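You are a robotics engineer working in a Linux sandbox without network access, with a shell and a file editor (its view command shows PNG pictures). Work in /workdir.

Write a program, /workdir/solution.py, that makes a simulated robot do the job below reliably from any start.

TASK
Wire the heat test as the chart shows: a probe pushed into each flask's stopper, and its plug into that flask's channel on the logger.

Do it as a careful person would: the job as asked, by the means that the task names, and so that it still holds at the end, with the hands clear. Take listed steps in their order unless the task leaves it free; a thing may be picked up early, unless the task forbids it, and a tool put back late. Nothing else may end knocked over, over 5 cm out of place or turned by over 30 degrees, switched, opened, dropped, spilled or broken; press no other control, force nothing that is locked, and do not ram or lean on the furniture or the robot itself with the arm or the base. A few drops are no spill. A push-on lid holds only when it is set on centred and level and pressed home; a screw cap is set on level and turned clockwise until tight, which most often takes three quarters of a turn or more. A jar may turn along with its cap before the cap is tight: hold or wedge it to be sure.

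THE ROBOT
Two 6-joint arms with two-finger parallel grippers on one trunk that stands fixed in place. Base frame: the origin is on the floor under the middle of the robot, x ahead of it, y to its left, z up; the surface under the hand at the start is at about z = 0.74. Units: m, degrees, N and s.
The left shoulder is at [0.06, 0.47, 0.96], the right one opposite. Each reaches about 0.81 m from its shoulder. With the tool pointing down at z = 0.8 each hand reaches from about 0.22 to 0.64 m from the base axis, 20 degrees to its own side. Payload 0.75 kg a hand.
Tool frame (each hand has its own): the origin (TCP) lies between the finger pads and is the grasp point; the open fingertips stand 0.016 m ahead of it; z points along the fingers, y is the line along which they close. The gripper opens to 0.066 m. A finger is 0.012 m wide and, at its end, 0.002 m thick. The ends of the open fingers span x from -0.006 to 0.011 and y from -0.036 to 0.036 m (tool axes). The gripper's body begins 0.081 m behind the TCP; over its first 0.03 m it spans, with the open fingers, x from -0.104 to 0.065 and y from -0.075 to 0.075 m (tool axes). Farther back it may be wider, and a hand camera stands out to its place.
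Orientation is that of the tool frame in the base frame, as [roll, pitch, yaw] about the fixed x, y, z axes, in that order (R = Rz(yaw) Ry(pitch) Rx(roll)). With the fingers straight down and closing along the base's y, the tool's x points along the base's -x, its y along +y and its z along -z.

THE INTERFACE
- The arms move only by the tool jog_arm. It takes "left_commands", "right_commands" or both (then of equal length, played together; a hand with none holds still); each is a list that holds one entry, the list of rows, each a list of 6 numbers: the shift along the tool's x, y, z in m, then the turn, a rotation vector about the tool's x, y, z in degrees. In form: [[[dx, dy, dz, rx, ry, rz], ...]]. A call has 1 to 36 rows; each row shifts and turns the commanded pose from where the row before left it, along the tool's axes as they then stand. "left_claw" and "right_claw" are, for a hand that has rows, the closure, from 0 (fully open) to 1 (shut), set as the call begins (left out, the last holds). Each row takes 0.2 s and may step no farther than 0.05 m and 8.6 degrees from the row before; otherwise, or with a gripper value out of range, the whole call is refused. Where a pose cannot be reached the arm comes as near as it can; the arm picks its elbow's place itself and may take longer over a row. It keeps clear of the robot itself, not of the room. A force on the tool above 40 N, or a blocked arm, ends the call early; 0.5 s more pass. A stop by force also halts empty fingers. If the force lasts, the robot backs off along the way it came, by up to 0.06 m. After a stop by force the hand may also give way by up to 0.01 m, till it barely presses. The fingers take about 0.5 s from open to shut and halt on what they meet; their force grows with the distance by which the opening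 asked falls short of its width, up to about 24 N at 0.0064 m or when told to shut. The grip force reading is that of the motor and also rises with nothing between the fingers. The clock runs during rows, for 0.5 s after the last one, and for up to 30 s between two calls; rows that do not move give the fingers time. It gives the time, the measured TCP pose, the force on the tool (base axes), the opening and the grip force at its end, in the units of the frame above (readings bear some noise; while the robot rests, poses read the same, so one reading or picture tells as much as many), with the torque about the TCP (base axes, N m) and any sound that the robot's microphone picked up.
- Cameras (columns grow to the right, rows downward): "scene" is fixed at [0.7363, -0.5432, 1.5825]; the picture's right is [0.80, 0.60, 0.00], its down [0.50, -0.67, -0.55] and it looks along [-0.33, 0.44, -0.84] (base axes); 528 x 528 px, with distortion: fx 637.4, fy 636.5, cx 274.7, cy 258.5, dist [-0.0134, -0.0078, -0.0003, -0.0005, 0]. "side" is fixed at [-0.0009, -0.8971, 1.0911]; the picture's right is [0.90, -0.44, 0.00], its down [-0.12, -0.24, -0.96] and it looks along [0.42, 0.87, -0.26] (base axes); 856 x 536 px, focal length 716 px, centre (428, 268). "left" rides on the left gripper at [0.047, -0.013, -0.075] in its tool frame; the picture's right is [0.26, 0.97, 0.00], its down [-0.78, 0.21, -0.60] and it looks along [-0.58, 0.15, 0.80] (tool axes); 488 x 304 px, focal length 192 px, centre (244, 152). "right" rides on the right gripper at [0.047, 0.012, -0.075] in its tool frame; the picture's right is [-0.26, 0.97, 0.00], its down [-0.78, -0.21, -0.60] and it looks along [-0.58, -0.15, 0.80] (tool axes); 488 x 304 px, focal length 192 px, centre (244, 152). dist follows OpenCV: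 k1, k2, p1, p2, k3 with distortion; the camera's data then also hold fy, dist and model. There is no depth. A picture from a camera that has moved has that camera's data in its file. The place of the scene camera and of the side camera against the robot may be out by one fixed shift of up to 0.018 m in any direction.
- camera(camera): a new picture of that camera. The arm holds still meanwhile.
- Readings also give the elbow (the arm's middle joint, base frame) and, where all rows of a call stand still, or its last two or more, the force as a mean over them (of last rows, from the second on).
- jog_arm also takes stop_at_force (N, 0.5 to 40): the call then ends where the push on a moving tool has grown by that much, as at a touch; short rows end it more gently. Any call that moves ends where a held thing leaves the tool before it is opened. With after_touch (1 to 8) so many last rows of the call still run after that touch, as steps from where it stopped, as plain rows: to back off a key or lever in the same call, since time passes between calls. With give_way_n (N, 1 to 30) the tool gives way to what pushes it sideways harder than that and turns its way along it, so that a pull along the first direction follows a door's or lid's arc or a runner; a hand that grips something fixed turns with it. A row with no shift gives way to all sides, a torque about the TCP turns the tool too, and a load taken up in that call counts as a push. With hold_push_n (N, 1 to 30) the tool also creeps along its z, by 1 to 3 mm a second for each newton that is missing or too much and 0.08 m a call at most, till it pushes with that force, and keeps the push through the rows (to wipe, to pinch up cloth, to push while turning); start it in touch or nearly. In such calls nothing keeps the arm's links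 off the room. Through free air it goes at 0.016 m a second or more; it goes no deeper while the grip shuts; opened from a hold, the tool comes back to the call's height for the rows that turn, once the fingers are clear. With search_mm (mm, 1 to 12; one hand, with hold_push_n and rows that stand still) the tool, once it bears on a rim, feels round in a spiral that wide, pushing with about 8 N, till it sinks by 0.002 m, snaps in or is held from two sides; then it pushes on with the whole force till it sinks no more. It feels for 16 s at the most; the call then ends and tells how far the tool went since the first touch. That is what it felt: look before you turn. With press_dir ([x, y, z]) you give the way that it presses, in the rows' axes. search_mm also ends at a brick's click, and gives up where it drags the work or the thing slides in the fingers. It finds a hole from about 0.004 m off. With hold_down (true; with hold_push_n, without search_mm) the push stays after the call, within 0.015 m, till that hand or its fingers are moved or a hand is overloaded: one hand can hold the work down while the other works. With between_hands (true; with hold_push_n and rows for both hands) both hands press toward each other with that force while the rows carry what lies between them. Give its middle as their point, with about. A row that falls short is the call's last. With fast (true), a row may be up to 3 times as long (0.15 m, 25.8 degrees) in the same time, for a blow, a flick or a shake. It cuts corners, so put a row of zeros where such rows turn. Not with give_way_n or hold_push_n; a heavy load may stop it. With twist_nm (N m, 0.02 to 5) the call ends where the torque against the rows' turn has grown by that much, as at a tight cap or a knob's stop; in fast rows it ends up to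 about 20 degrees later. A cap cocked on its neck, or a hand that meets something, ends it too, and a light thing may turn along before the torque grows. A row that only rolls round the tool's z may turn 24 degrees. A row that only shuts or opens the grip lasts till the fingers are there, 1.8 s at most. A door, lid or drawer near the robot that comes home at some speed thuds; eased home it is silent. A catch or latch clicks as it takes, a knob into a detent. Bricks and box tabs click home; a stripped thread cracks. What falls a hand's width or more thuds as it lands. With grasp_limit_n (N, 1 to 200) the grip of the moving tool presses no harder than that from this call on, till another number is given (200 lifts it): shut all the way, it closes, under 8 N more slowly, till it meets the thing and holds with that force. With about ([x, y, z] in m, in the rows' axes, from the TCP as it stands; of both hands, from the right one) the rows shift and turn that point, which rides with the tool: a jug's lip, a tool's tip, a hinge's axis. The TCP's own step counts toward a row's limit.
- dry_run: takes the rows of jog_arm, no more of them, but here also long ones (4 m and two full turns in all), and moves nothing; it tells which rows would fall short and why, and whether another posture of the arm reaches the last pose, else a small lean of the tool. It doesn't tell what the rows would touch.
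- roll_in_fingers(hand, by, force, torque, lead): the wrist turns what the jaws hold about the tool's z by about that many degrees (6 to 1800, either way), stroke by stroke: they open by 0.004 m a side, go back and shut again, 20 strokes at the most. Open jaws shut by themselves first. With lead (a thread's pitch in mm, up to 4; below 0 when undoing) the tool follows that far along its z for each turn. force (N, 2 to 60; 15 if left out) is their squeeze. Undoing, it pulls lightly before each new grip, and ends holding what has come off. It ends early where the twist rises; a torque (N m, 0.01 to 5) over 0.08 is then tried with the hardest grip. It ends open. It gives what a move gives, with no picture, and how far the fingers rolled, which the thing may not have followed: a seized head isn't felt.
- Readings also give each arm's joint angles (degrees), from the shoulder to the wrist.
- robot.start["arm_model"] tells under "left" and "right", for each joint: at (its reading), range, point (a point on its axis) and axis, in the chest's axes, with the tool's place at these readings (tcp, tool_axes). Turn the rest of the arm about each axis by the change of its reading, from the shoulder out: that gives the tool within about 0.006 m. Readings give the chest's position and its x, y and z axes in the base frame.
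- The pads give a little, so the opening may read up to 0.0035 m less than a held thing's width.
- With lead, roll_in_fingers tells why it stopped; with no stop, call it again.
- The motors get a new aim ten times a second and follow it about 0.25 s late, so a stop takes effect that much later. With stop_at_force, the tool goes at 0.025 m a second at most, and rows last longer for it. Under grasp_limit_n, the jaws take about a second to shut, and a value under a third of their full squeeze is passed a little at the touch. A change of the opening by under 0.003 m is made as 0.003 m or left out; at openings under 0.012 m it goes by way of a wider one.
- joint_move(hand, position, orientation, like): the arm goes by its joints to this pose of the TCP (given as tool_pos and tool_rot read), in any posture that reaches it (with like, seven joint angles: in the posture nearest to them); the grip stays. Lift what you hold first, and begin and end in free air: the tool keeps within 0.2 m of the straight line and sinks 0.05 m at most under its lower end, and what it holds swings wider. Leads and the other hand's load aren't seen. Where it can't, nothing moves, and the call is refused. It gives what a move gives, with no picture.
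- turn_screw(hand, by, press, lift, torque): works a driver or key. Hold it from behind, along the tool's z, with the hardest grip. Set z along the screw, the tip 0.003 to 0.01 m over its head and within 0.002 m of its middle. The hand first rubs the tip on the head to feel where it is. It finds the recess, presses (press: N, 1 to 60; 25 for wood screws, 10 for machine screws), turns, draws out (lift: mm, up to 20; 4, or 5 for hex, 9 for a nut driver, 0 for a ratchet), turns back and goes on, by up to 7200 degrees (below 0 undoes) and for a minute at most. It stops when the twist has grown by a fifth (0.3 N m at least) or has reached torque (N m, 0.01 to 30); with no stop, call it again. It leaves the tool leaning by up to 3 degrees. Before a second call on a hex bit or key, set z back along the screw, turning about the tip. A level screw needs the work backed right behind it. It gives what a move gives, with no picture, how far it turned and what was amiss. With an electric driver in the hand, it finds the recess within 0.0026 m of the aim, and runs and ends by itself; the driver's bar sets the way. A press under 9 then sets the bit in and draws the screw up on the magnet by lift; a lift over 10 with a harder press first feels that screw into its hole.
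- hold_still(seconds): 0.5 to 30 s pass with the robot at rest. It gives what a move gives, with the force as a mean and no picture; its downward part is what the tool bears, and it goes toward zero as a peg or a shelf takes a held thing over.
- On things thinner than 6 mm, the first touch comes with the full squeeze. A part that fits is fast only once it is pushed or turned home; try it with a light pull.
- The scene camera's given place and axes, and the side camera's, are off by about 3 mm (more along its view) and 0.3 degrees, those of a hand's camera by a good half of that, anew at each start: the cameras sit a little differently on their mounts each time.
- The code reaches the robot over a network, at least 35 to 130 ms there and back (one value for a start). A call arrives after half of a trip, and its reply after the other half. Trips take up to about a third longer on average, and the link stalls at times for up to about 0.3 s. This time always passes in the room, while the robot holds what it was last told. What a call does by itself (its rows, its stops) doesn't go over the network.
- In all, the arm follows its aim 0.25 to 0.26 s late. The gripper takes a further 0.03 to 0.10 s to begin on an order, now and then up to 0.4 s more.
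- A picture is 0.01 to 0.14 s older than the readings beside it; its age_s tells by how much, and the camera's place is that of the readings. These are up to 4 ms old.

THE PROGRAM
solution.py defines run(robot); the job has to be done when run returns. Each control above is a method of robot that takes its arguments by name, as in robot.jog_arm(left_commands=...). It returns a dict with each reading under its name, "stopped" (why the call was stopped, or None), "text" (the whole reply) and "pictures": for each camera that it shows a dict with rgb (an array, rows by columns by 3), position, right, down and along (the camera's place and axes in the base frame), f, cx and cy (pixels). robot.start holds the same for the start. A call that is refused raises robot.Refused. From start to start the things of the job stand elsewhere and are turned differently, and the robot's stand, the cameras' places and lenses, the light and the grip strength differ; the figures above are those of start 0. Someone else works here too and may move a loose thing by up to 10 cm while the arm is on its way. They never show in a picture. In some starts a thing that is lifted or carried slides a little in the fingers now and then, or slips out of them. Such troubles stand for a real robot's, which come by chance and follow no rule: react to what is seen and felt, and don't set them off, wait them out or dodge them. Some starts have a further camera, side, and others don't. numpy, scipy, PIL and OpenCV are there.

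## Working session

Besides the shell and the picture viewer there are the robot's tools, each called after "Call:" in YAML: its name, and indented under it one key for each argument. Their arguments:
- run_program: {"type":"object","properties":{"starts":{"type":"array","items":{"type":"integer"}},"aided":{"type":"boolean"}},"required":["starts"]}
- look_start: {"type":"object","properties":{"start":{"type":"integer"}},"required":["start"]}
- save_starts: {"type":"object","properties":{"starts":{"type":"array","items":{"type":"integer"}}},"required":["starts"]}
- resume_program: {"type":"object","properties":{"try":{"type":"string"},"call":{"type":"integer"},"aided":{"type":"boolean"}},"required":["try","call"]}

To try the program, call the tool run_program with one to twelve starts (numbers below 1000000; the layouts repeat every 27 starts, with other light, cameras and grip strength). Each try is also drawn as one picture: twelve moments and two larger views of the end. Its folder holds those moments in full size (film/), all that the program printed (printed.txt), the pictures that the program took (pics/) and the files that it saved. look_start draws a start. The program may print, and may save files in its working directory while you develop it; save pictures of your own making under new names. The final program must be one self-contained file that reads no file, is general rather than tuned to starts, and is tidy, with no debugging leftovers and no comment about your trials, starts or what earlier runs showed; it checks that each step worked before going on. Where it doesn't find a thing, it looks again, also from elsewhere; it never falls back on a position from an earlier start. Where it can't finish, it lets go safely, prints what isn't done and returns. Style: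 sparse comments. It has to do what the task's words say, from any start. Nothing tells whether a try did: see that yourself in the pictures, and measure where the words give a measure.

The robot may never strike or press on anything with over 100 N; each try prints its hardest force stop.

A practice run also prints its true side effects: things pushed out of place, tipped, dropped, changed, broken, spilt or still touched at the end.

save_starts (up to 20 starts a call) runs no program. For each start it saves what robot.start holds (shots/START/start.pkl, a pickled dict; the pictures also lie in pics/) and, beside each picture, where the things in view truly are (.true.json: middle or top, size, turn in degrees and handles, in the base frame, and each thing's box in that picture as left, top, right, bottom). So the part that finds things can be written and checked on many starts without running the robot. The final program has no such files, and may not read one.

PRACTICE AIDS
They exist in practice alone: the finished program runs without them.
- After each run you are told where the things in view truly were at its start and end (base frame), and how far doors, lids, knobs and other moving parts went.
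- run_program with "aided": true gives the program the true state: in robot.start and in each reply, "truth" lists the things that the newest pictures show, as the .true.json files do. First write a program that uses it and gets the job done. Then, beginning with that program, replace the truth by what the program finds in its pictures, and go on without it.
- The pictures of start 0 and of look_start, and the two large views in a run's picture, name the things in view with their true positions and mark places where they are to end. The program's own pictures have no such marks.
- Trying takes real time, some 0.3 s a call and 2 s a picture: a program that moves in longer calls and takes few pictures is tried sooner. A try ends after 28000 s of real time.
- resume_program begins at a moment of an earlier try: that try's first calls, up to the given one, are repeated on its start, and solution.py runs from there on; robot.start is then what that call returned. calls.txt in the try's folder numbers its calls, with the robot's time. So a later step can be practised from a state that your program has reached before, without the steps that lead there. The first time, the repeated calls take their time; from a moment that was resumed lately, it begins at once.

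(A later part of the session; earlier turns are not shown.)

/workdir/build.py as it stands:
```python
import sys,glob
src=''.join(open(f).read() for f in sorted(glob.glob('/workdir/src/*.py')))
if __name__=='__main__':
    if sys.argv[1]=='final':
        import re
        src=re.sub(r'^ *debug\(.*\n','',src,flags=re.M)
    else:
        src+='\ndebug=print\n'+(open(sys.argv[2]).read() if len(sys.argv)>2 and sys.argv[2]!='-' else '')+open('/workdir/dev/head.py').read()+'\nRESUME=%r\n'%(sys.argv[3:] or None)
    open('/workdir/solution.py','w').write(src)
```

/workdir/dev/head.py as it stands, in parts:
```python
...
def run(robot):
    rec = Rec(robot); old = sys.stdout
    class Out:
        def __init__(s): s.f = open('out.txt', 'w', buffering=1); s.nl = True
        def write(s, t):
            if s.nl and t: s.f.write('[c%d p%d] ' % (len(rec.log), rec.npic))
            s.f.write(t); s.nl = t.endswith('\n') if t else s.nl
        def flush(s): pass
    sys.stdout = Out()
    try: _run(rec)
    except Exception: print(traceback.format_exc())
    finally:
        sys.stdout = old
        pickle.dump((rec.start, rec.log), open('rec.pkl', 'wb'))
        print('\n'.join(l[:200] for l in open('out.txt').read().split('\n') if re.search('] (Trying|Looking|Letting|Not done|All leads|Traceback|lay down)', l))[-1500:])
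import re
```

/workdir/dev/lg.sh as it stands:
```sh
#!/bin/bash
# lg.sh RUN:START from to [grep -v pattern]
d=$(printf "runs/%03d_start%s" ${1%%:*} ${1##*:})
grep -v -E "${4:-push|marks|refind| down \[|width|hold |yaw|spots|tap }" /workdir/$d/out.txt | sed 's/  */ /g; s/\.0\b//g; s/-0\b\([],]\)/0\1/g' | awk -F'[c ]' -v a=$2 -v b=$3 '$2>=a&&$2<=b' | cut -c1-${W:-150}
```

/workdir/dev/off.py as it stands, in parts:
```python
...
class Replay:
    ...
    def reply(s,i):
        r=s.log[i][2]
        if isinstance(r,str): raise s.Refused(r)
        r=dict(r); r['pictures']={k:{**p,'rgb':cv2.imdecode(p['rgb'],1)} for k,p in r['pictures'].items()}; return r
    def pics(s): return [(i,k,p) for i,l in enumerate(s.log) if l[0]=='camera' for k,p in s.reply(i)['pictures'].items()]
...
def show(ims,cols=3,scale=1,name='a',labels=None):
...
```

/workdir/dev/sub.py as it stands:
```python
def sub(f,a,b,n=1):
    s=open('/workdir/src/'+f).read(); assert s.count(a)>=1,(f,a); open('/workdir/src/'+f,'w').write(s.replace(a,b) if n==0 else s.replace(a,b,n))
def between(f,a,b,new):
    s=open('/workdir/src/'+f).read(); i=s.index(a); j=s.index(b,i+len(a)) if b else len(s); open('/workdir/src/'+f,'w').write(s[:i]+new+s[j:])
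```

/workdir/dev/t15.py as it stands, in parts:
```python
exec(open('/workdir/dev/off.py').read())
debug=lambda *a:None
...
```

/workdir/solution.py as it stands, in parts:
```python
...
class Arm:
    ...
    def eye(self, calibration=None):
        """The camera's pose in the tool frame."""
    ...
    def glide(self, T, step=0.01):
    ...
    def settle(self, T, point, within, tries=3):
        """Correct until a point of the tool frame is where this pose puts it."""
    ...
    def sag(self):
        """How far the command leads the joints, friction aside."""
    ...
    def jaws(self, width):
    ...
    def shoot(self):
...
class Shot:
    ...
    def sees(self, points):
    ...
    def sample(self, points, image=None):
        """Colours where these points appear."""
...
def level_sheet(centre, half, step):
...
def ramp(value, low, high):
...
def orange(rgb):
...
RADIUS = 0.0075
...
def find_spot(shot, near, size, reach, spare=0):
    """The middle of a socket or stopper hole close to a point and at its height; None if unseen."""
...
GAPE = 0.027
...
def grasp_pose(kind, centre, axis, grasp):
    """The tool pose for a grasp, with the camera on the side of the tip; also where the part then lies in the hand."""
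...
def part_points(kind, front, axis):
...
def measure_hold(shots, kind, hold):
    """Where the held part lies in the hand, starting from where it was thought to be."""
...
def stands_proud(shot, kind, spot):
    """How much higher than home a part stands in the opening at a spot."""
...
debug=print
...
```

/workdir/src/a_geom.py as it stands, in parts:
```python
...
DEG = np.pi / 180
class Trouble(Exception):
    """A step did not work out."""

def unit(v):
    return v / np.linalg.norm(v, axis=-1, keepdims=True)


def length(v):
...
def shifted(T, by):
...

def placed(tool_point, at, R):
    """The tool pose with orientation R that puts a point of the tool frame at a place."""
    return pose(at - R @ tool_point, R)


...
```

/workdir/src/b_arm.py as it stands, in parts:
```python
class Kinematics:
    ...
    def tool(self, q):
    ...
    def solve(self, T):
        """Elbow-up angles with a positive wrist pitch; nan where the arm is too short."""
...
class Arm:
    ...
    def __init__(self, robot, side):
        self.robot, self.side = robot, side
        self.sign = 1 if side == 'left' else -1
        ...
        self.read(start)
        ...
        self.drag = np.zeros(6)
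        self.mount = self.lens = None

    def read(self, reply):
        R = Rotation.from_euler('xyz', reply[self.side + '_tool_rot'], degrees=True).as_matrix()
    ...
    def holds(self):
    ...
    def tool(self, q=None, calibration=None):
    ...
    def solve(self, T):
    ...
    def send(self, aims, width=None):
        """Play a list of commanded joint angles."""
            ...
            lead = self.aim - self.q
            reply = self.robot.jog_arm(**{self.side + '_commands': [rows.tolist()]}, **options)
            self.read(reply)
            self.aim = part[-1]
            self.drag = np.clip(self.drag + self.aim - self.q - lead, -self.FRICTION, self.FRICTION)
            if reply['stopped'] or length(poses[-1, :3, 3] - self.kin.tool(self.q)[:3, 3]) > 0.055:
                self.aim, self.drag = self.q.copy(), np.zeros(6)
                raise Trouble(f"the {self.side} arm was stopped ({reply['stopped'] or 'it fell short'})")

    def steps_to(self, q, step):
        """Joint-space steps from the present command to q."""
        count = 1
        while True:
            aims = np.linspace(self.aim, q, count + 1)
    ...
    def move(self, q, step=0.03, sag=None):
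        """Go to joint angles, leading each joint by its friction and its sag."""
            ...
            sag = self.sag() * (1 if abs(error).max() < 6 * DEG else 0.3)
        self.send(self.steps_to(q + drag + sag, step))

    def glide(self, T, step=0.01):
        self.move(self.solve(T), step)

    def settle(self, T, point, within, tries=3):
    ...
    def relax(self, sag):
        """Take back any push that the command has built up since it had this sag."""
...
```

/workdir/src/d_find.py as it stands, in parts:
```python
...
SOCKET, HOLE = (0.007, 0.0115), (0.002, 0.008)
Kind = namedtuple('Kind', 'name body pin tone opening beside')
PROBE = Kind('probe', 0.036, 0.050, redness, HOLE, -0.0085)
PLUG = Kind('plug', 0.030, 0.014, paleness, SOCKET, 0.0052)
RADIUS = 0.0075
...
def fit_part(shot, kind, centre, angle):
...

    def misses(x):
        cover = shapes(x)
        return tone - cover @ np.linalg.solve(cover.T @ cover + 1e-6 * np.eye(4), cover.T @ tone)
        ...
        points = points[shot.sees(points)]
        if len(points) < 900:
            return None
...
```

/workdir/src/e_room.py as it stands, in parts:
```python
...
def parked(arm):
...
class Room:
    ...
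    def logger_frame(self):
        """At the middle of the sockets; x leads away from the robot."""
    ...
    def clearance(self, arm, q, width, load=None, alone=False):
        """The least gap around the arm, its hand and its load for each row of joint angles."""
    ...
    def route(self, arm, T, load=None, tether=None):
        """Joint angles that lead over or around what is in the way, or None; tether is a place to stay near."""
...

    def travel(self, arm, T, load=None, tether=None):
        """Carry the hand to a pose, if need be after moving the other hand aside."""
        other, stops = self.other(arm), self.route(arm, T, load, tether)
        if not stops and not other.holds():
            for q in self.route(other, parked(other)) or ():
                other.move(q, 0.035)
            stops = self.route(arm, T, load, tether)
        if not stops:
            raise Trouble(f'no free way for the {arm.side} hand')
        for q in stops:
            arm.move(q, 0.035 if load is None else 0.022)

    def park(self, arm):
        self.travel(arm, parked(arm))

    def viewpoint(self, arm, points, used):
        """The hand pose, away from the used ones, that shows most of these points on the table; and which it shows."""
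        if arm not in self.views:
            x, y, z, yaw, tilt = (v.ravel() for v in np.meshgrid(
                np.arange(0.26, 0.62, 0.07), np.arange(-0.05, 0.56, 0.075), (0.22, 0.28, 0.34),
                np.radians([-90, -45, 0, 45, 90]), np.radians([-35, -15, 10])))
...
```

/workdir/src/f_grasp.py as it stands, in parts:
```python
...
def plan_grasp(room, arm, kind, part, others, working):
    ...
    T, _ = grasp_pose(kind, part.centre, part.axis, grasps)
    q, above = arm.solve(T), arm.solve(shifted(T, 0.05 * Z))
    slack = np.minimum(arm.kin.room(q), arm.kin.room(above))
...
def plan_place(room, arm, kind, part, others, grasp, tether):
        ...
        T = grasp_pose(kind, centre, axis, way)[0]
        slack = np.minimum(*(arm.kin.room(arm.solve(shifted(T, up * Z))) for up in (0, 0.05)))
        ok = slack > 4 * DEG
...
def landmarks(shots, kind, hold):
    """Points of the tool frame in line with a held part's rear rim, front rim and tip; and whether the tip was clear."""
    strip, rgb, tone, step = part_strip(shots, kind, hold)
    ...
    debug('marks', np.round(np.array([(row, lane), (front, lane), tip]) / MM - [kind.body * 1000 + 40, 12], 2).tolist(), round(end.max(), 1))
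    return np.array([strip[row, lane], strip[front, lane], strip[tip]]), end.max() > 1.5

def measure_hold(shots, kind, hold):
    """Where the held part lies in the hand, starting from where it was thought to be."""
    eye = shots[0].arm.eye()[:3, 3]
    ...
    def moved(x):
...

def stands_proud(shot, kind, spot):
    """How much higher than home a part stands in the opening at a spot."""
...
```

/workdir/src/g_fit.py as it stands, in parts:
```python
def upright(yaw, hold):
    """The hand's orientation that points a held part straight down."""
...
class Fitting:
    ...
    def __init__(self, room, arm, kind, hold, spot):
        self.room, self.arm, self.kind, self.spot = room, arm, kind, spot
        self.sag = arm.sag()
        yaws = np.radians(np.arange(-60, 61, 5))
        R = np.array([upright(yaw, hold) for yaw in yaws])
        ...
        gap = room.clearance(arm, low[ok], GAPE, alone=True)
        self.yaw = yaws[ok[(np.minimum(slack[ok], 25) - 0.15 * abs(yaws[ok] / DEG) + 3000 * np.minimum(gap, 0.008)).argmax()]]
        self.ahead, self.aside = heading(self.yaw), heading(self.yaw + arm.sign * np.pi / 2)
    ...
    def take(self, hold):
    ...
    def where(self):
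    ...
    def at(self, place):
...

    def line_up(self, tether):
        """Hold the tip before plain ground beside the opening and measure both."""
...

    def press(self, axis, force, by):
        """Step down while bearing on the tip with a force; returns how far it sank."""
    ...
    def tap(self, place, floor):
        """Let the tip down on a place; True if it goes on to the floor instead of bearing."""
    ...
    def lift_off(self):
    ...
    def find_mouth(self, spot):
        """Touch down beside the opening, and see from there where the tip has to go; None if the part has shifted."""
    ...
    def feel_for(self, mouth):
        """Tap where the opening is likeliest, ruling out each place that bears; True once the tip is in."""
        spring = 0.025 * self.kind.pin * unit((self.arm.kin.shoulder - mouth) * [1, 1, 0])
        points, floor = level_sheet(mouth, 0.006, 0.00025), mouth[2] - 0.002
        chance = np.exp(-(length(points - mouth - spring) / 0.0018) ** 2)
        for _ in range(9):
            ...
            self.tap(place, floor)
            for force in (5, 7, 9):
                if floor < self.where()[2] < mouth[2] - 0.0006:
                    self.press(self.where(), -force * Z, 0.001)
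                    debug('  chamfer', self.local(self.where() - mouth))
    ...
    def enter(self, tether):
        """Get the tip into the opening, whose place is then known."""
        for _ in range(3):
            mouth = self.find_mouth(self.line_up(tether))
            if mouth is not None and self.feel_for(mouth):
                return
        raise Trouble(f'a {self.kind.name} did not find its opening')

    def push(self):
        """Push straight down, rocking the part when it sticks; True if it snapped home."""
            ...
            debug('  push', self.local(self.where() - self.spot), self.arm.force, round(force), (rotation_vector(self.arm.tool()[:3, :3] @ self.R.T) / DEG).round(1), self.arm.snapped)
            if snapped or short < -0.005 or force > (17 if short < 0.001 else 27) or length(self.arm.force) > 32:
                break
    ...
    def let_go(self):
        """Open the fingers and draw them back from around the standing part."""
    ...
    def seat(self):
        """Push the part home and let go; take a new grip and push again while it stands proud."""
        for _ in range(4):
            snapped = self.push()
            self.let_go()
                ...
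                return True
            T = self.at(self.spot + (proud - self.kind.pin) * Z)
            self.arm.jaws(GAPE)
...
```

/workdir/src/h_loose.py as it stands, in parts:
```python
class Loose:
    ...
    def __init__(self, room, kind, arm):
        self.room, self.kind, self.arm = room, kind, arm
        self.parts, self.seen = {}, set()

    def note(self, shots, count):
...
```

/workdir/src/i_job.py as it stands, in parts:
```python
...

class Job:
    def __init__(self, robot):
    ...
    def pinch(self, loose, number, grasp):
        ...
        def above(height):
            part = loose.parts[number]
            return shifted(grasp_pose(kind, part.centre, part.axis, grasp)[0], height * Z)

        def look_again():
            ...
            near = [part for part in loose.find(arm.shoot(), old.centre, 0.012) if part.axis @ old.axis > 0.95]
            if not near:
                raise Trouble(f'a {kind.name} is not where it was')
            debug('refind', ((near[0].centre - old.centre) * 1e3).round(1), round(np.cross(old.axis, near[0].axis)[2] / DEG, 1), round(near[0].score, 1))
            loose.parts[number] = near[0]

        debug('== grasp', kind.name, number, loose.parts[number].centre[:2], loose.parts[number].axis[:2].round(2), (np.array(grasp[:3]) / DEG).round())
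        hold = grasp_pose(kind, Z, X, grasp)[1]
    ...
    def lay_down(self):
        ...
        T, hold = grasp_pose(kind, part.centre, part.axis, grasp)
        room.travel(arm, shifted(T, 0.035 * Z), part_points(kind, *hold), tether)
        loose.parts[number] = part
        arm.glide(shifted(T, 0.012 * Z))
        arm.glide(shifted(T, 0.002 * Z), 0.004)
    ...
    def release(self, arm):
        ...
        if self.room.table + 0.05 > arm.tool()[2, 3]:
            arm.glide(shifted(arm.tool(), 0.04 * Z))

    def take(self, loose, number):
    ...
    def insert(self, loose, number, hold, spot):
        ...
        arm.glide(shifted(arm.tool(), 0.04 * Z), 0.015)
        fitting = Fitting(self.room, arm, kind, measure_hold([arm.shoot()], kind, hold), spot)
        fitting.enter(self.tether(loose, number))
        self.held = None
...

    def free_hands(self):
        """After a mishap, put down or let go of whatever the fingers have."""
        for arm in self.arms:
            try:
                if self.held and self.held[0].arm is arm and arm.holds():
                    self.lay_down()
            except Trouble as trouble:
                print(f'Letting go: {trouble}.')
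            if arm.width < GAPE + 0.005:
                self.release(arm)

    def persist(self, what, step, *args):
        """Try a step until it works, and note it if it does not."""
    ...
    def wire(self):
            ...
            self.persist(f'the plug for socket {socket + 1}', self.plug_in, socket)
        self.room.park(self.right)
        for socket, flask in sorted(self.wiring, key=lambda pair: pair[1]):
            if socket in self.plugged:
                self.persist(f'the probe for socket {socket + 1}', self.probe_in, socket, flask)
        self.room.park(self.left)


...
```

View /workdir/v/a.png

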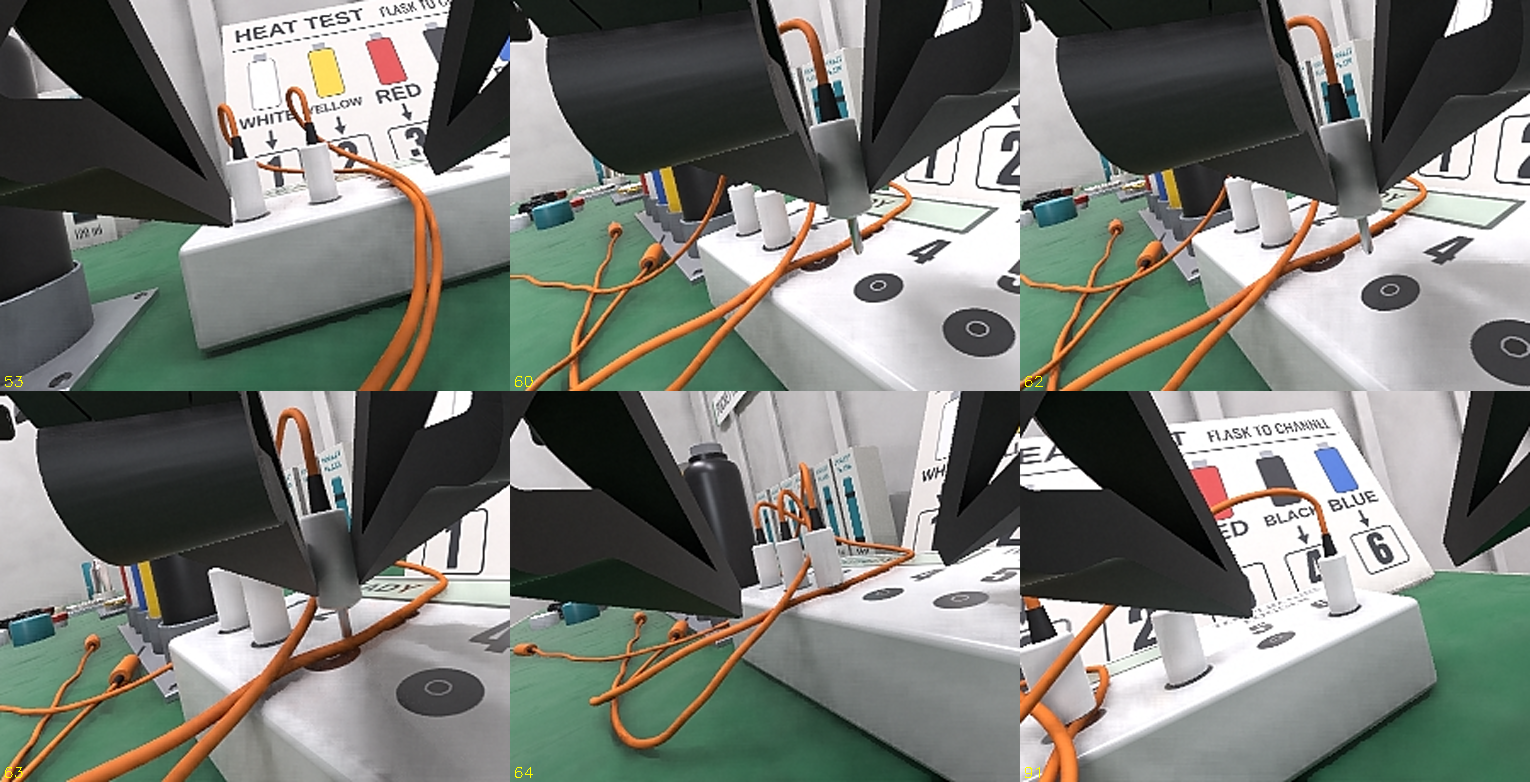

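```bash
cd /workdir && cp -r src dev/src_ctx4 && python3 - <<'E'
exec(open('/workdir/dev/sub.py').read())
# arm
between('b_arm.py',"            reply = self.robot.jog_arm(","    def steps_to",'''            try:
                reply = self.robot.jog_arm(**{self.side + '_commands': [rows.tolist()]}, **options)
            except self.robot.Refused as refusal:
                raise Trouble(f'a move was refused ({refusal})')
            self.read(reply)
            self.aim = part[-1]
            self.drag = np.clip(self.drag + self.aim - self.q - lead, -self.FRICTION, self.FRICTION)
            if reply['stopped']:
                self.aim, self.drag = self.q.copy(), np.zeros(6)
                raise Trouble(f"the {self.side} arm was stopped ({reply['stopped']})")

''')
sub('b_arm.py',"""        self.send(self.steps_to(q + drag + sag, step))
""","""        self.send(self.steps_to(q + drag + sag, step))
        if length(self.tool()[:3, 3] - self.tool(q)[:3, 3]) > 0.04:
            self.relax(np.clip(sag, -1.5 * DEG, 1.5 * DEG))
            raise Trouble(f'the {self.side} arm was held back')
""")
sub('b_arm.py',"""        self.mount = self.lens = None
""","""        self.mount = self.lens = None
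        self.trail = []
""")
sub('a_geom.py',"""def placed(""",'''def backed_off(T, height):
    """The higher tool pose from which the hand comes down without moving along its line of closing."""
    across = T[..., :3, 1]
    return shifted(T, height * unit(Z - across * across[..., 2:]))


def placed(''')
# finder
sub('d_find.py',"if len(points) < 900:","if len(points) < 600:")
sub('d_find.py',"""Kind = namedtuple('Kind', 'name body pin tone opening beside')
PROBE = Kind('probe', 0.036, 0.050, redness, HOLE, -0.0085)
PLUG = Kind('plug', 0.030, 0.014, paleness, SOCKET, 0.0052)""","""Kind = namedtuple('Kind', 'name body pin play tone opening beside')
PROBE = Kind('probe', 0.036, 0.050, 0.007, redness, HOLE, -0.0085)
PLUG = Kind('plug', 0.030, 0.014, 0.002, paleness, SOCKET, 0.0052)""")
# room
between('e_room.py',"    def travel(","    def park(",'''    def travel(self, arm, T, load=None, tether=None):
        """Carry the hand to a pose, if need be after moving the other hand aside or going back the way it came."""
        other, stops = self.other(arm), self.route(arm, T, load, tether)
        if not stops and not other.holds():
            self.follow(other, self.route(other, parked(other)) or [], 0.035)
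            stops = self.route(arm, T, load, tether)
        while not stops and arm.trail:
            arm.move(arm.trail.pop(), 0.02)
            stops = self.route(arm, T, load, tether)
        if not stops:
            raise Trouble(f'no free way for the {arm.side} hand')
        self.follow(arm, stops, 0.035 if load is None else 0.022)

    def follow(self, arm, stops, step):
        arm.trail = [arm.q]
        for q in stops:
            arm.move(q, step)
            arm.trail.append(q)

''')
sub('f_grasp.py',"q, above = arm.solve(T), arm.solve(shifted(T, 0.05 * Z))","q, above = arm.solve(T), arm.solve(backed_off(T, 0.05))")
sub('f_grasp.py',"arm.solve(shifted(T, up * Z))) for up in (0, 0.05)))","arm.solve(backed_off(T, up))) for up in (0, 0.05)))")
sub('f_grasp.py',"""Points of the tool frame in line with a held part's rear rim, front rim and tip; and whether the tip was clear.""","""Points of the tool frame in line with a held part's rear rim, front rim and tip; and whether the tip was plain.""")
sub('f_grasp.py',"end.max() > 1.5","end.max() > 2.5")
sub('f_grasp.py','''"""Where the held part lies in the hand, starting from where it was thought to be."""''','''"""Where the held part lies in the hand, starting from where it was thought to be; and whether its tip was seen."""''')
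between('f_grasp.py',"    def misses(x):\n        front, axis = moved(x)","def stands_proud",'''    def misses(x, doubt):
        front, axis = moved(x)
        up = np.cross(Y, axis)
        points = np.array([front - (kind.body + 0.0003) * axis + 0.0072 * up, front + 0.0061 * up,
                           front + (kind.pin - 0.0003) * axis])
        off = np.cross(unit(points - eye), unit(marks - eye)) / [[0.02, 0.003, 0.02], [0.02, 0.005, 0.02], [doubt] * 3]
        return np.r_[off.ravel(), x / [0.004, 0.001, 0.0012, 4 * DEG, 2 * DEG]]

    with_tip, without = (least_squares(misses, np.zeros(5), x_scale=[0.001] * 3 + [0.02] * 2, args=[doubt])
                         for doubt in (0.002, 1))
    tip_seen = tip_seen and with_tip.cost < without.cost + 6
    debug('hold', (with_tip.x[:3] * 1e3).round(1), (with_tip.x[3:] / DEG).round(1), round(with_tip.cost, 1), round(without.cost, 1), tip_seen)
    return moved((with_tip if tip_seen else without).x), tip_seen


''')
E
sed -n '/^def find_clutter/,/^def spot_score/p' src/d_find.py | head -3
```

```text
def find_clutter(shots, table):
    """Points of the table top that are covered by something wider than a lead."""
    points = level_sheet(np.array([0.38, 0, table]), (0.2, 0.62), 0.005)
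```

```bash
cd /workdir && python3 - <<'E'
exec(open('/workdir/dev/sub.py').read())
sub('e_room.py',"while not stops and arm.trail:","while not stops and arm.trail and self.clearance(arm, arm.q[None], arm.width, load) < 0.03:")
sub('g_fit.py',"- 0.15 * abs(yaws[ok] / DEG)","- 0.2 * abs(yaws[ok] / DEG)")
between('g_fit.py',"    def line_up(","    def press(",'''    def come_from_left(self):
        """Carry a plug along the logger's front, so that its lead trails away from the free sockets."""
        room, arm, frame = self.room, self.arm, self.room.logger_frame()
        load = part_points(self.kind, *self.hold)
        for start, offset in ((room.sockets[-1], (-0.11, 0, 0.03)), (self.spot, (-0.09, 0.07, 0.03))):
            place = start + frame[:3, :3] @ offset
            T = placed(self.tip, place, np.array([upright(yaw, self.hold) for yaw in np.radians([70, 50, 30, 10])]))
            T = T[arm.kin.room(arm.solve(T)) > 6 * DEG]
            T = T[room.clearance(arm, arm.solve(T), arm.width, load, alone=True) > 0.02] if len(T) else T
            debug('lead in', len(T))
            if len(T) and place[1] > self.where()[1]:
                room.travel(arm, T[0], load)

    def line_up(self, tether):
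        """Hold the tip before plain ground beside the opening and measure both; None if the tip is in doubt."""
        shots, tip = [], self.tip
        sight = self.R @ unit(self.tip - self.arm.eye()[:3, 3])
        aside = np.sign(self.kind.beside) * (self.kind.opening[0] * 1.7 + 0.006) * self.aside
        for side, back in ((1, 0.05), (-0.9, 0.04), (1, 0.03)):
            T = self.at(self.spot + side * aside - back * sight - 0.12 * self.kind.pin * self.ahead)
            if not shots:
                self.room.travel(self.arm, T, part_points(self.kind, *self.hold), tether)
            self.arm.glide(T)
            shots.append(self.arm.shoot())
        hold, tip_seen = measure_hold(shots, self.kind, self.hold)
        self.take(hold)
        seen = [(shot, find_spot(shot, self.spot, self.kind.opening, 0.009, 3)) for shot in shots]
        debug('spots', [None if s is None else ((s - self.spot) * 1e3).round(1).tolist()[:2] for _, s in seen])
        if self.kind is PLUG and self.brush_lead_off(shots):
            return None
        seen = [(shot.origin, unit(spot - shot.origin)) for shot, spot in seen if spot is not None]
        if len(seen) < 2:
            raise Astray(f'the opening for a {self.kind.name} is not where it was')
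        if tip_seen and length(self.tip - tip) < 0.006:
            return np.median([origin + ray * (ray @ (self.spot - origin)) for origin, ray in seen], 0)

    def brush_lead_off(self, shots):
        """Wipe a lead that lies across the opening aside with the tip; True if there was one."""
        points = level_sheet(self.spot + 0.002 * Z, 0.016, 0.001).reshape(-1, 3)
        rgb = [shot.sample(points) for shot in shots]
        lead = np.min([np.where(shot.sees(points), orange(c) * ramp(c[:, 0] - c[:, 2], 30, 70), 1) for shot, c in zip(shots, rgb)], 0)
        lead = (points - self.spot)[(lead > 0.5) & np.any([shot.sees(points) for shot in shots], 0)] * [1, 1, 0]
        debug('lead on it', (length(lead) < RADIUS).sum(), len(lead))
        if (length(lead) < RADIUS).sum() < 10 or self.brushed == 2:
            return False
        self.brushed += 1
        across = np.cross(Z, np.linalg.svd(lead - lead.mean(0))[2][0])
        across *= np.sign((lead.mean(0) + [0.001, 0.002, 0]) @ across)
        self.tap(self.spot + (lead.mean(0) @ across - 0.009) * across, self.spot[2] - 0.004)
        level = self.where()[2]
        self.arm.relax(self.sag)
        self.arm.settle(self.at(np.r_[self.where()[:2], level + 0.001]), self.tip, 0.0005, 2)
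        self.arm.glide(self.at(np.r_[(self.spot + 0.014 * across)[:2], level + 0.001]), 0.003)
        self.arm.glide(self.at(self.where() + 0.012 * Z))
        return True

''')
sub('g_fit.py',"        self.sag = arm.sag()\n        yaws","        self.sag, self.brushed = arm.sag(), 0\n        yaws")
sub('g_fit.py',"mouth[2] - 0.002\n","mouth[2] - self.kind.play\n")
sub('g_fit.py',"for force in (5, 7, 9):","for force in (5, 6, 7, 8):")
sub('g_fit.py',"self.press(self.where(), -force * Z, 0.001)","self.press(self.where(), -force * Z, self.kind.play / 2)")
between('g_fit.py',"        for _ in range(3):\n            mouth","        raise Trouble(f'a {self.kind.name} did not find",'''        for _ in range(5):
            spot = self.line_up(tether)
            mouth = None if spot is None else self.find_mouth(spot)
            if mouth is not None and self.feel_for(mouth):
                return
''')
sub('g_fit.py',"""            if snapped or short""","""            if length((self.where() - self.spot)[:2]) > 0.008:
                self.lift_off()
                raise Trouble(f'a {self.kind.name} went past its opening')
            if snapped or short""")
between('g_fit.py',"        for _ in range(4):\n            snapped","            T = self.at(self.spot + (proud",'''        snapped, before = False, np.inf
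        for _ in range(4):
            snapped |= self.push()
            self.let_go()
            self.arm.jaws(self.arm.OPENING)
            proud = stands_proud(self.arm.shoot(), self.kind, self.spot)
            debug('seat', snapped, round(proud * 1e3, 1))
            if proud < 0.0015 or (snapped and before - 0.001 < proud < 0.004):
                return True
            before = proud
''')
sub('a_geom.py','''def unit(''','''class Astray(Trouble):
    """An opening is not where it was seen."""


def unit(''')
# job
sub('i_job.py',"return shifted(grasp_pose(kind, part.centre, part.axis, grasp)[0], height * Z)","return backed_off(grasp_pose(kind, part.centre, part.axis, grasp)[0], height)")
sub('i_job.py',"""            if not near:
                raise Trouble(f'a {kind.name} is not where it was')
""","""            if not near:
                if length(old.centre - loose.missed) < 0.006:
                    return
                loose.missed = old.centre
                raise Trouble(f'a {kind.name} is not where it was')
""")
sub('h_loose.py',"self.parts, self.seen = {}, set()","self.parts, self.seen = {}, set()\n        self.missed = np.zeros(3)")
sub('i_job.py',"room.travel(arm, shifted(T, 0.035 * Z),","room.travel(arm, backed_off(T, 0.035),")
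sub('i_job.py',"arm.glide(shifted(T, 0.012 * Z))","arm.glide(backed_off(T, 0.012))")
sub('i_job.py',"arm.glide(shifted(arm.tool(), 0.04 * Z))\n","arm.glide(backed_off(arm.tool(), 0.04))\n")
sub('i_job.py',"""measure_hold([arm.shoot()], kind, hold), spot)
""","""measure_hold([arm.shoot()], kind, hold)[0], spot)
        if kind is PLUG:
            fitting.come_from_left()
""")
between('i_job.py',"    def free_hands(","    def persist(",'''    def free_hands(self):
        """After a mishap, put down or let go of whatever the fingers have."""
        for arm in self.arms:
            if self.held and self.held[0].arm is arm and arm.holds():
                attempt(self.lay_down)
            if arm.width < GAPE + 0.005:
                attempt(self.release, arm)

''')
sub('i_job.py','''class Job:''','''def attempt(step, *args):
    """Run a step that the job can do without."""
    try:
        step(*args)
    except Trouble as trouble:
        print(f'Going on although {trouble}.')


class Job:''')
sub('i_job.py',"        self.room.park(self.right)\n","        attempt(self.room.park, self.right)\n")
sub('i_job.py',"        self.room.park(self.left)\n","        attempt(self.room.park, self.left)\n")
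E
sed -i "s/(Trying|Looking|Letting|Not done|All leads|Traceback|lay down)/(Trying|Looking|Going|Not done|All leads|Traceback|lay down)/; s/l\[:200\]/l[:130]/; s/\[-1500:\]/[:700]/" dev/head.py; python3 build.py dev && python3 -c "import ast;ast.parse(open('solution.py').read())"; cat truth.py | head -30; ls dev
```

```text
import json,glob
for i in range(27):
    seen={}
    for f in sorted(glob.glob(f'shots/{i}/pics/*.true.json')):
        for t in json.load(open(f))['things']:
            seen[(t['name'],tuple(t['centre']))]=t
    T=list(seen.values())
    print('start',i, 'others',[(t['name'],t['centre'],t.get('yaw')) for t in T if t['name'] not in('probe lead','temperature probe','logger plug')])
    L=sorted([t for t in T if t['name']=='probe lead'],key=lambda t:t['centre'][0])
    print('   probes',sorted([(t['centre'][0],t['centre'][1],t['yaw']) for t in T if t['name']=='temperature probe']))
    print('   plugs',sorted([(t['centre'][0],t['centre'][1],t['yaw']) for t in T if t['name']=='logger plug']))
__pycache__
ba.py
camfit.py
crop.py
e1.py
e2.py
e3.py
e4.py
e5.py
e6.py
e7.py
errfit.py
errfit2.py
head.py
lg.sh
lib0.py
mont.py
mount.py
off.py
ortho.py
pv.py
src_ctx4
sub.py
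t1.py
t10.py
t11.py
t12.py
t13.py
t14.py
t15.py
t16.py
t17.py
t18.py
t2.py
t3.py
t4.py
t_find.py
t_read.py
```

```bash
cd /workdir && python3 build.py dev - 020_start20 56
```

```text
(no output)
```

Call:
resume_program:
  try: "020_start20"
  call: 56
  aided: true

```text
start 20: the program ran to its end; ended at 1227 s after 954 calls; force stops 0; side effects: none; picture: runs/021_start20/film.png
truly, at the start (base frame, m): probe lead middle [0.311, -0.024, 0.743]; temperature probe middle [0.304, 0.32, 0.747], turned 1.0 degrees; logger plug middle [0.312, -0.347, 0.747], turned -179.0 degrees; probe lead middle [0.364, -0.131, 0.743]; temperature probe middle [0.36, 0.201, 0.747], turned 0.0 degrees; logger plug middle [0.364, -0.442, 0.747], turned -180.0 degrees; probe lead middle [0.395, -0.019, 0.743]; temperature probe middle [0.375, 0.324, 0.747], turned 3.0 degrees; logger plug middle [0.41, -0.342, 0.747], turned -177.0 degrees; probe lead middle [0.516, -0.186, 0.743]; temperature probe middle [0.532, 0.146, 0.747], turned -3.0 degrees; logger plug middle [0.497, -0.496, 0.747], turned 177.0 degrees; probe lead middle [0.499, -0.076, 0.743]; temperature probe middle [0.506, 0.268, 0.747], turned -2.0 degrees; logger plug middle [0.486, -0.399, 0.747], turned 178.0 degrees; test flask middle [0.595, 0.052, 0.839], turned -90.0 degrees
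truly, at the end (base frame, m): probe lead middle [0.574, -0.101, 0.889]; temperature probe middle [0.595, 0.118, 0.931], turned 34.0 degrees; logger plug middle [0.579, -0.336, 0.804], turned 141.0 degrees; probe lead middle [0.56, -0.11, 0.85]; temperature probe middle [0.595, -0.014, 0.931], turned -37.0 degrees; logger plug middle [0.579, -0.26, 0.804], turned -140.0 degrees; probe lead middle [0.577, 0.026, 0.92]; temperature probe middle [0.595, 0.25, 0.931], turned 43.0 degrees; logger plug middle [0.578, -0.222, 0.804], turned -142.0 degrees; probe lead middle [0.575, -0.038, 0.91]; temperature probe middle [0.595, 0.184, 0.931], turned 28.0 degrees; logger plug middle [0.578, -0.146, 0.804], turned 151.0 degrees; probe lead middle [0.567, -0.099, 0.852]; temperature probe middle [0.595, 0.052, 0.931], turned -169.0 degrees; logger plug middle [0.578, -0.184, 0.804], turned 156.0 degrees; flask cup middle [0.44, 0.485, 0.76], turned -90.0 degrees
[c670 p141] Trying again with the probe for socket 2: a probe did not find its opening.
[c670 p141] lay down probe 3 [0.48 0.22] [0.26 0.97]
[c851 p167] lay down probe 4 [0.48 0.18] [0.5  0.87]
[c1010 p185] All leads are wired as the chart shows.
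```

```bash
cd /workdir && W=150 dev/lg.sh 21:20 56 720 'push|marks|tap |spots|refind| down \[|width|chamfer|plans|scan|partner' | head -110
```

```text
[c56 p26] calibration 3552 1762 0.1828120493255324 
[c56 p26] [[ 0.3963 0.0622 -0.1782 -2.3789 -2.0442 -3.1962 -0.0262 0.106 0.1177 -1.8158 0.2711 1.8994 0.0367 -0.0177 0.0131]
[c56 p26] socket row 0.47293448
[c56 p26] holes [0.157, 0.156, 0.156, 0.152, 0.147, 0.043, 0.034, 0.03]
[c56 p26] chart [0.96 0.98 0.97 0.97 0.95] 0.15 0.3
[c56 p26] table 0.7405673654074157 wiring [[0, 1, 2, 3, 5], [3, 1, 4, 0, 2]] [[[0.312, 0.297], [0.367, 0.178], [0.384, 0.301], [0.511, 0.244], [0.536,
[c60 p28] == grasp plug 4 [ 0.4992 -0.5008] [-0.07 -1. ] [41. 0. 0.]
[c74 p32] hold [-2.2 0.8 -0.3] [ 0.5 -0.1] 1.1 1.1 True
[c74 p32] yaw -5 slack [25.] gap [0.0111]
[c74 p32] lead in 4
[c75 p32] lead in 2
[c83 p35] hold [0.1 0.3 0. ] [ 2.7 -0.7] 0.8 0.4 True
[c83 p35] lead on it 0 0
[c94 p36] mouth [-1.5 0.3 0.7] shift 0.5
[c101 p36] aim [-0.2 0.3 0. ] at [-0.2 -0.2 -2.3]
[c115 p37] seat True -0.3
[c119 p39] == grasp plug 2 [ 0.4889 -0.4028] [-0.04 -1. ] [38. 0. 0.]
[c134 p43] hold [-0.1 1. -0.2] [1.2 1. ] 1 0.6 True
[c134 p43] yaw 0 slack [23.] gap [0.007]
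[c134 p43] lead in 4
[c135 p43] lead in 4
[c144 p46] hold [ 1. 0. -0.3] [ 1.9 -1.3] 1.3 0.5 True
[c144 p46] lead on it 0 27
[c156 p47] mouth [-1.3 0.9 0.6] shift 0.5
[c164 p47] aim [-0.2 0.3 0. ] at [-0.9 -0.7 -2.2]
[c179 p48] seat True -0.3
[c183 p50] == grasp plug 3 [ 0.4129 -0.343 ] [ 0.05 -1. ] [41. 0. 0.]
[c197 p54] hold [-2.2 0.8 -0.4] [ 0.8 -0.6] 2 1.8 True
[c197 p54] yaw 60 slack [27.] gap [0.0111]
[c197 p54] lead in 4
[c198 p54] lead in 3
[c206 p57] hold [-0.1 0.4 0. ] [ 2.6 -0.5] 0.9 0.5 True
[c206 p57] lead on it 100 193
[c223 p60] hold [-0.2 0.2 0. ] [ 1. -0.2] 0.2 0.1 True
[c223 p60] lead on it 94 187
[c242 p63] hold [ 0.4 0.2 -0. ] [3.3 0. ] 0.7 0.1 True
[c242 p63] lead on it 95 199
[c253 p64] mouth [-1.1 1. 0.3] shift 1
[c261 p64] aim [-0.3 -0.1 0. ] at [ 0.4 -0.3 0.4]
[c271 p64] aim [-1.2 -0.1 0. ] at [-1.1 1.2 0.4]
[c283 p64] aim [-0.8 -1.3 0. ] at [-0.5 -0.1 -0. ]
[c294 p64] aim [0.7 0.7 0. ] at [ 0.5 1.9 -0. ]
[c305 p64] aim [ 0.8 -1.1 0. ] at [0.7 0.4 0.1]
[c315 p64] aim [-0.2 -1.9 0. ] at [ 0.6 -1.4 0.2]
[c330 p64] aim [-2. -0.9 0. ] at [-0.9 -1.5 -3.7]
[c346 p65] seat False 5.7
[c366 p66] seat True -0.3
[c416 p90] == grasp plug 1 [ 0.3657 -0.4429] [ 0.01 -1. ] [41. 0. 0.]
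[c440 p98] hold [-1.5 0.9 -0.6] [-0.7 0.8] 1.4 1.1 True
[c440 p98] yaw 60 slack [28.] gap [0.012]
[c440 p98] lead in 4
[c441 p98] lead in 3
[c449 p101] hold [-0.1 0.1 -0.4] [ 2.5 -1. ] 1.7 0.6 True
[c449 p101] lead on it 8 66
[c459 p102] mouth [-3. 0.5 1.6] shift 0.3
[c469 p102] aim [-0.3 -0.1 0. ] at [-0.2 1.3 -0.2]
[c477 p102] aim [-0.3 -1. 0. ] at [-0.4 -1.4 -2.7]
[c491 p103] seat True -0.3
[c493 p104] == grasp plug 0 [ 0.3142 -0.3482] [-0.01 -1. ] [41. 0. 0.]
[c506 p107] hold [-2.7 0.7 -0.6] [-1.1 -0.7] 1.8 1.8 True
[c506 p107] yaw -20 slack [24.] gap [0.0107]
[c506 p107] lead in 4
[c507 p107] lead in 3
[c516 p110] hold [ 1.1 0.5 -0.5] [ 2.8 -0.3] 2.3 0.9 True
[c516 p110] lead on it 0 0
[c526 p111] mouth [-2.7 1.4 1. ] shift 0
[c532 p111] aim [-0.2 0.1 0. ] at [ 0.1 -0.3 -2.1]
[c545 p112] seat True -0.5
[c550 p114] == grasp probe 1 [0.3689 0.1584] [0.07 1. ] [41. 0. 0.]
[c563 p117] hold [ 1.6 -0.1 0.1] [1.1 0.1] 0.1 0.1 True
[c563 p117] yaw -40 slack [12.] gap [0.0148]
[c570 p120] hold [-0.1 -0.2 -0.3] [0.7 0.1] 0.2 0.1 True
[c584 p121] mouth [ 3.9 0.6 -3.5] shift 0.5
[c589 p121] aim [-1.2 -0.1 0. ] at [ -1.6 -0.3 -10.1]
[c607 p122] seat True 1.3
[c609 p123] == grasp probe 3 [0.541 0.1861] [0.17 0.99] [ 41. 21. -15.]
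[c622 p126] hold [-1. 0.5 -1.2] [-5.6 -2.3] 5.2 4.2 True
[c622 p126] yaw -25 slack [24.] gap [0.0122]
[c630 p129] hold [-0.1 0.7 -0.3] [0.6 3.7] 2.6 0.1 False
[c637 p132] hold [-0.4 0.6 0.1] [-2.4 3.5] 2.3 0 True
[c656 p135] hold [-0.8 0.9 1.2] [-4.5 3.8] 6.6 0.3 False
[c663 p138] hold [-0.6 1. 0.6] [-2.1 4.3] 4.1 0.1 True
[c670 p141] hold [ 1.8 0.1 -4. ] [13.7 -2.9] 35.7 4.7 False
[c670 p141] Trying again with the probe for socket 2: a probe did not find its opening.
[c670 p141] lay down probe 3 [0.48 0.22] [0.26 0.97]
[c682 p143] == grasp probe 3 [0.4753 0.2281] [0.54 0.84] [41. 0. 0.]
[c694 p146] hold [ 1.4 -0.2 0.1] [1.5 0.4] 0.2 0.2 True
[c694 p146] yaw -10 slack [27.] gap [0.0145]
[c702 p149] hold [ 0. -0.2 -0.6] [-0.2 0.3] 0.5 0.4 True
[c714 p150] mouth None shift 0.3
```

View /workdir/runs/021_start20/film.png

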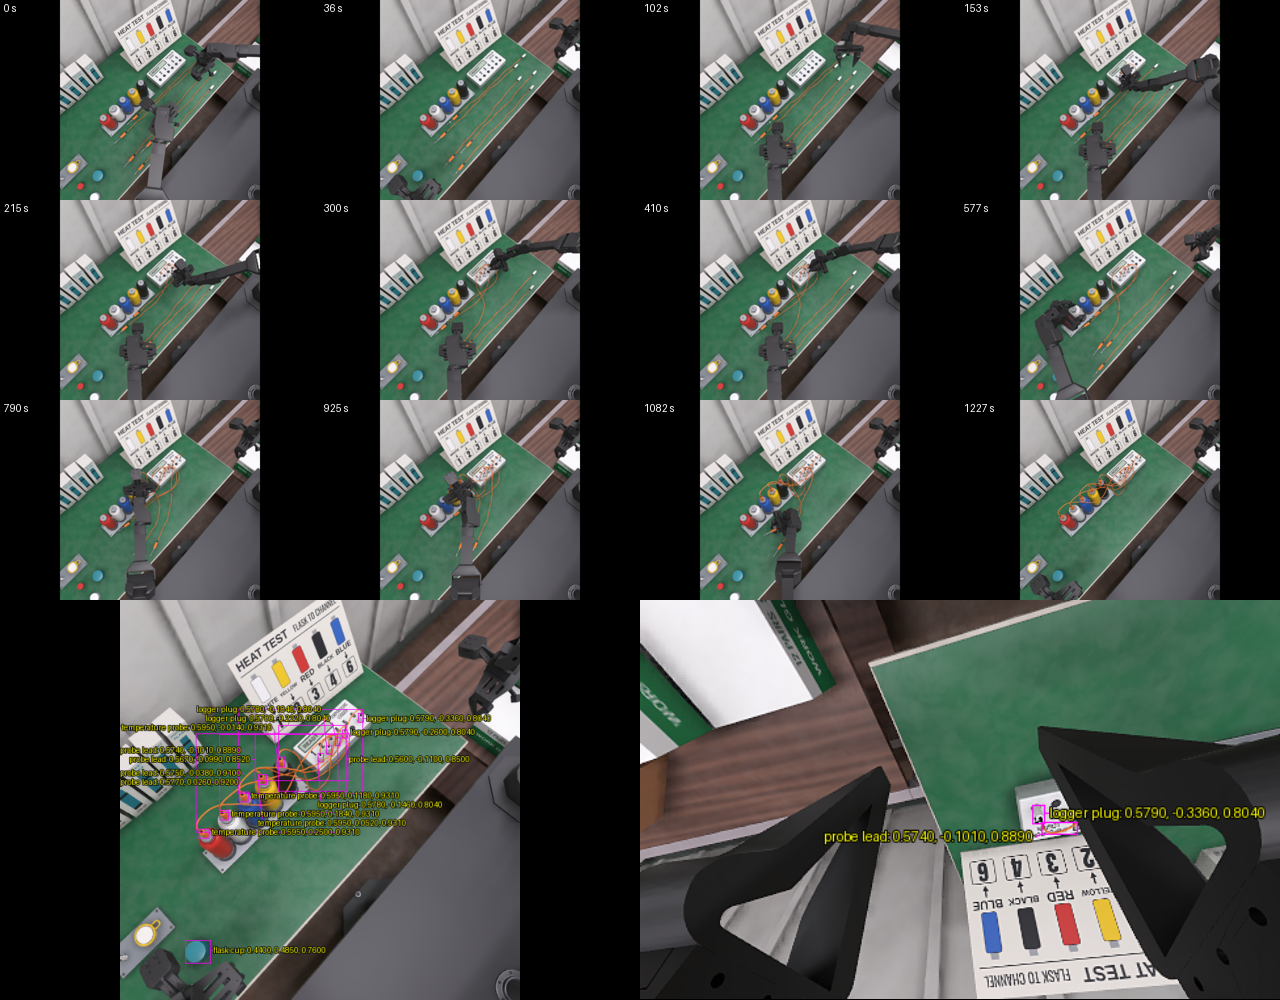

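```bash
cd /workdir && cat > dev/pz.py <<'E'
# pz.py RUN:START scale cols pics...  upright centre crops
exec(open('/workdir/dev/off.py').read())
r=Replay(sys.argv[1]); idx=[i for i,l in enumerate(r.log) if l[0]=='camera']; ks=list(map(int,sys.argv[4:]))
show([list(r.reply(idx[k-1])['pictures'].values())[0]['rgb'][0:210,110:400][::-1,::-1] for k in ks],int(sys.argv[3]),float(sys.argv[2]),labels=ks)
E
python3 dev/pz.py 21:20 1.5 3 37 48 57 60 63 66 127 133 150; W=150 dev/lg.sh 21:20 200 245 'push|spots'; W=150 dev/lg.sh 21:20 712 1010 'push|marks|tap |spots|refind| down \[|width|chamfer|plans|partner|yaw' | head -50
```

```text
[c206 p57] marks [[-30.5, 1], [1.75, 1], [14.25, 0]] 5.8
[c206 p57] hold [-0.1 0.4 0. ] [ 2.6 -0.5] 0.9 0.5 True
[c206 p57] lead on it 100 193
[c213 p57] tap [1.3 0.9 0.4] [-4.9 -1.2 8.8]
[c223 p60] marks [[-30.75, 0], [1.5, 0], [13.75, 0]] 5
[c223 p60] hold [-0.2 0.2 0. ] [ 1. -0.2] 0.2 0.1 True
[c223 p60] lead on it 94 187
[c230 p60] tap [1.3 0.5 0.9] [ 0.9 -0.4 7.7]
[c242 p63] marks [[-30.5, -0.25], [1.5, -0.25], [14.75, 0]] 4.6
[c242 p63] hold [ 0.4 0.2 -0. ] [3.3 0. ] 0.7 0.1 True
[c242 p63] lead on it 95 199
[c714 p150] mouth None shift 0.3
[c721 p153] hold [ 0.1 -0.1 -0.4] [ 0.3 -0.1] 0.3 0.2 True
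[c737 p154] mouth [ 4.1 0.3 -3.2] shift 0.5
[c746 p154] aim [-1.1 0.6 0. ] at [-1.8 -0.1 -7.5]
[c769 p155] seat True 1
[c771 p156] scan probe 1 looks; {0: [0, 0], 2: [-5, -2], 4: [0, 0]} 3
[c771 p156] == grasp probe 0 [0.3333 0.1567] [-0.29 0.96] [41. 0. 0.]
[c784 p159] hold [ 0.9 -0.2 -0.1] [ 1.7 -0.7] 0.3 0 True
[c791 p162] hold [ 0.2 -0.2 -0.5] [0.6 0.2] 0.4 0.3 True
[c804 p163] mouth [ 1.7 0.2 -1.1] shift 0.5
[c816 p163] aim [-1. 0.8 0. ] at [-2.3 0.4 -9.1]
[c838 p164] seat True 1
[c840 p165] scan probe 1 looks; {2: [1, 0], 4: [0, -1]} 2
[c840 p165] == grasp probe 4 [0.546 0.0976] [0.12 0.99] [ 20. 28. -12.]
[c851 p167] lay down probe 4 [0.48 0.18] [0.5 0.87]
[c859 p168] scan probe 1 looks; {2: [-2, 8], 4: [6, 2]} 2
[c859 p168] == grasp probe 4 [0.486 0.1819] [0.35 0.94] [41. 0. 0.]
[c872 p171] hold [ 1.5 -0.1 0.5] [ 2. -0.5] 0.4 0.3 True
[c881 p174] hold [-0.2 -0.2 0.3] [0.5 0.5] 0.3 0.2 True
[c892 p175] mouth [ 2.2 0.2 -1.1] shift 0.5
[c901 p175] aim [-1. 0.5 0. ] at [ 0.6 1.1 -0.2]
[c912 p175] aim [-1.8 0.5 0. ] at [-0.5 0.7 -0.2]
[c920 p175] aim [-2. -0.3 0. ] at [-1.2 -1.4 -7.1]
[c942 p176] seat True 1
[c944 p177] scan probe 1 looks; {2: [-11, 3]} 1
[c944 p177] == grasp probe 2 [0.3826 0.2261] [-0.2 0.98] [41. 0. 0.]
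[c957 p180] hold [-1. -0.1 -0.1] [ 1.6 -0.8] 0.3 0 True
[c964 p183] hold [-0.1 -0.2 -0.3] [0.7 0.5] 0.3 0.2 True
[c977 p184] mouth [ 1.6 0.3 -1.1] shift 0.8
[c987 p184] aim [-1.2 0.5 0. ] at [-0. 1.3 -8.6]
[c1009 p185] seat True 1
[c1010 p185] All leads are wired as the chart shows.
```

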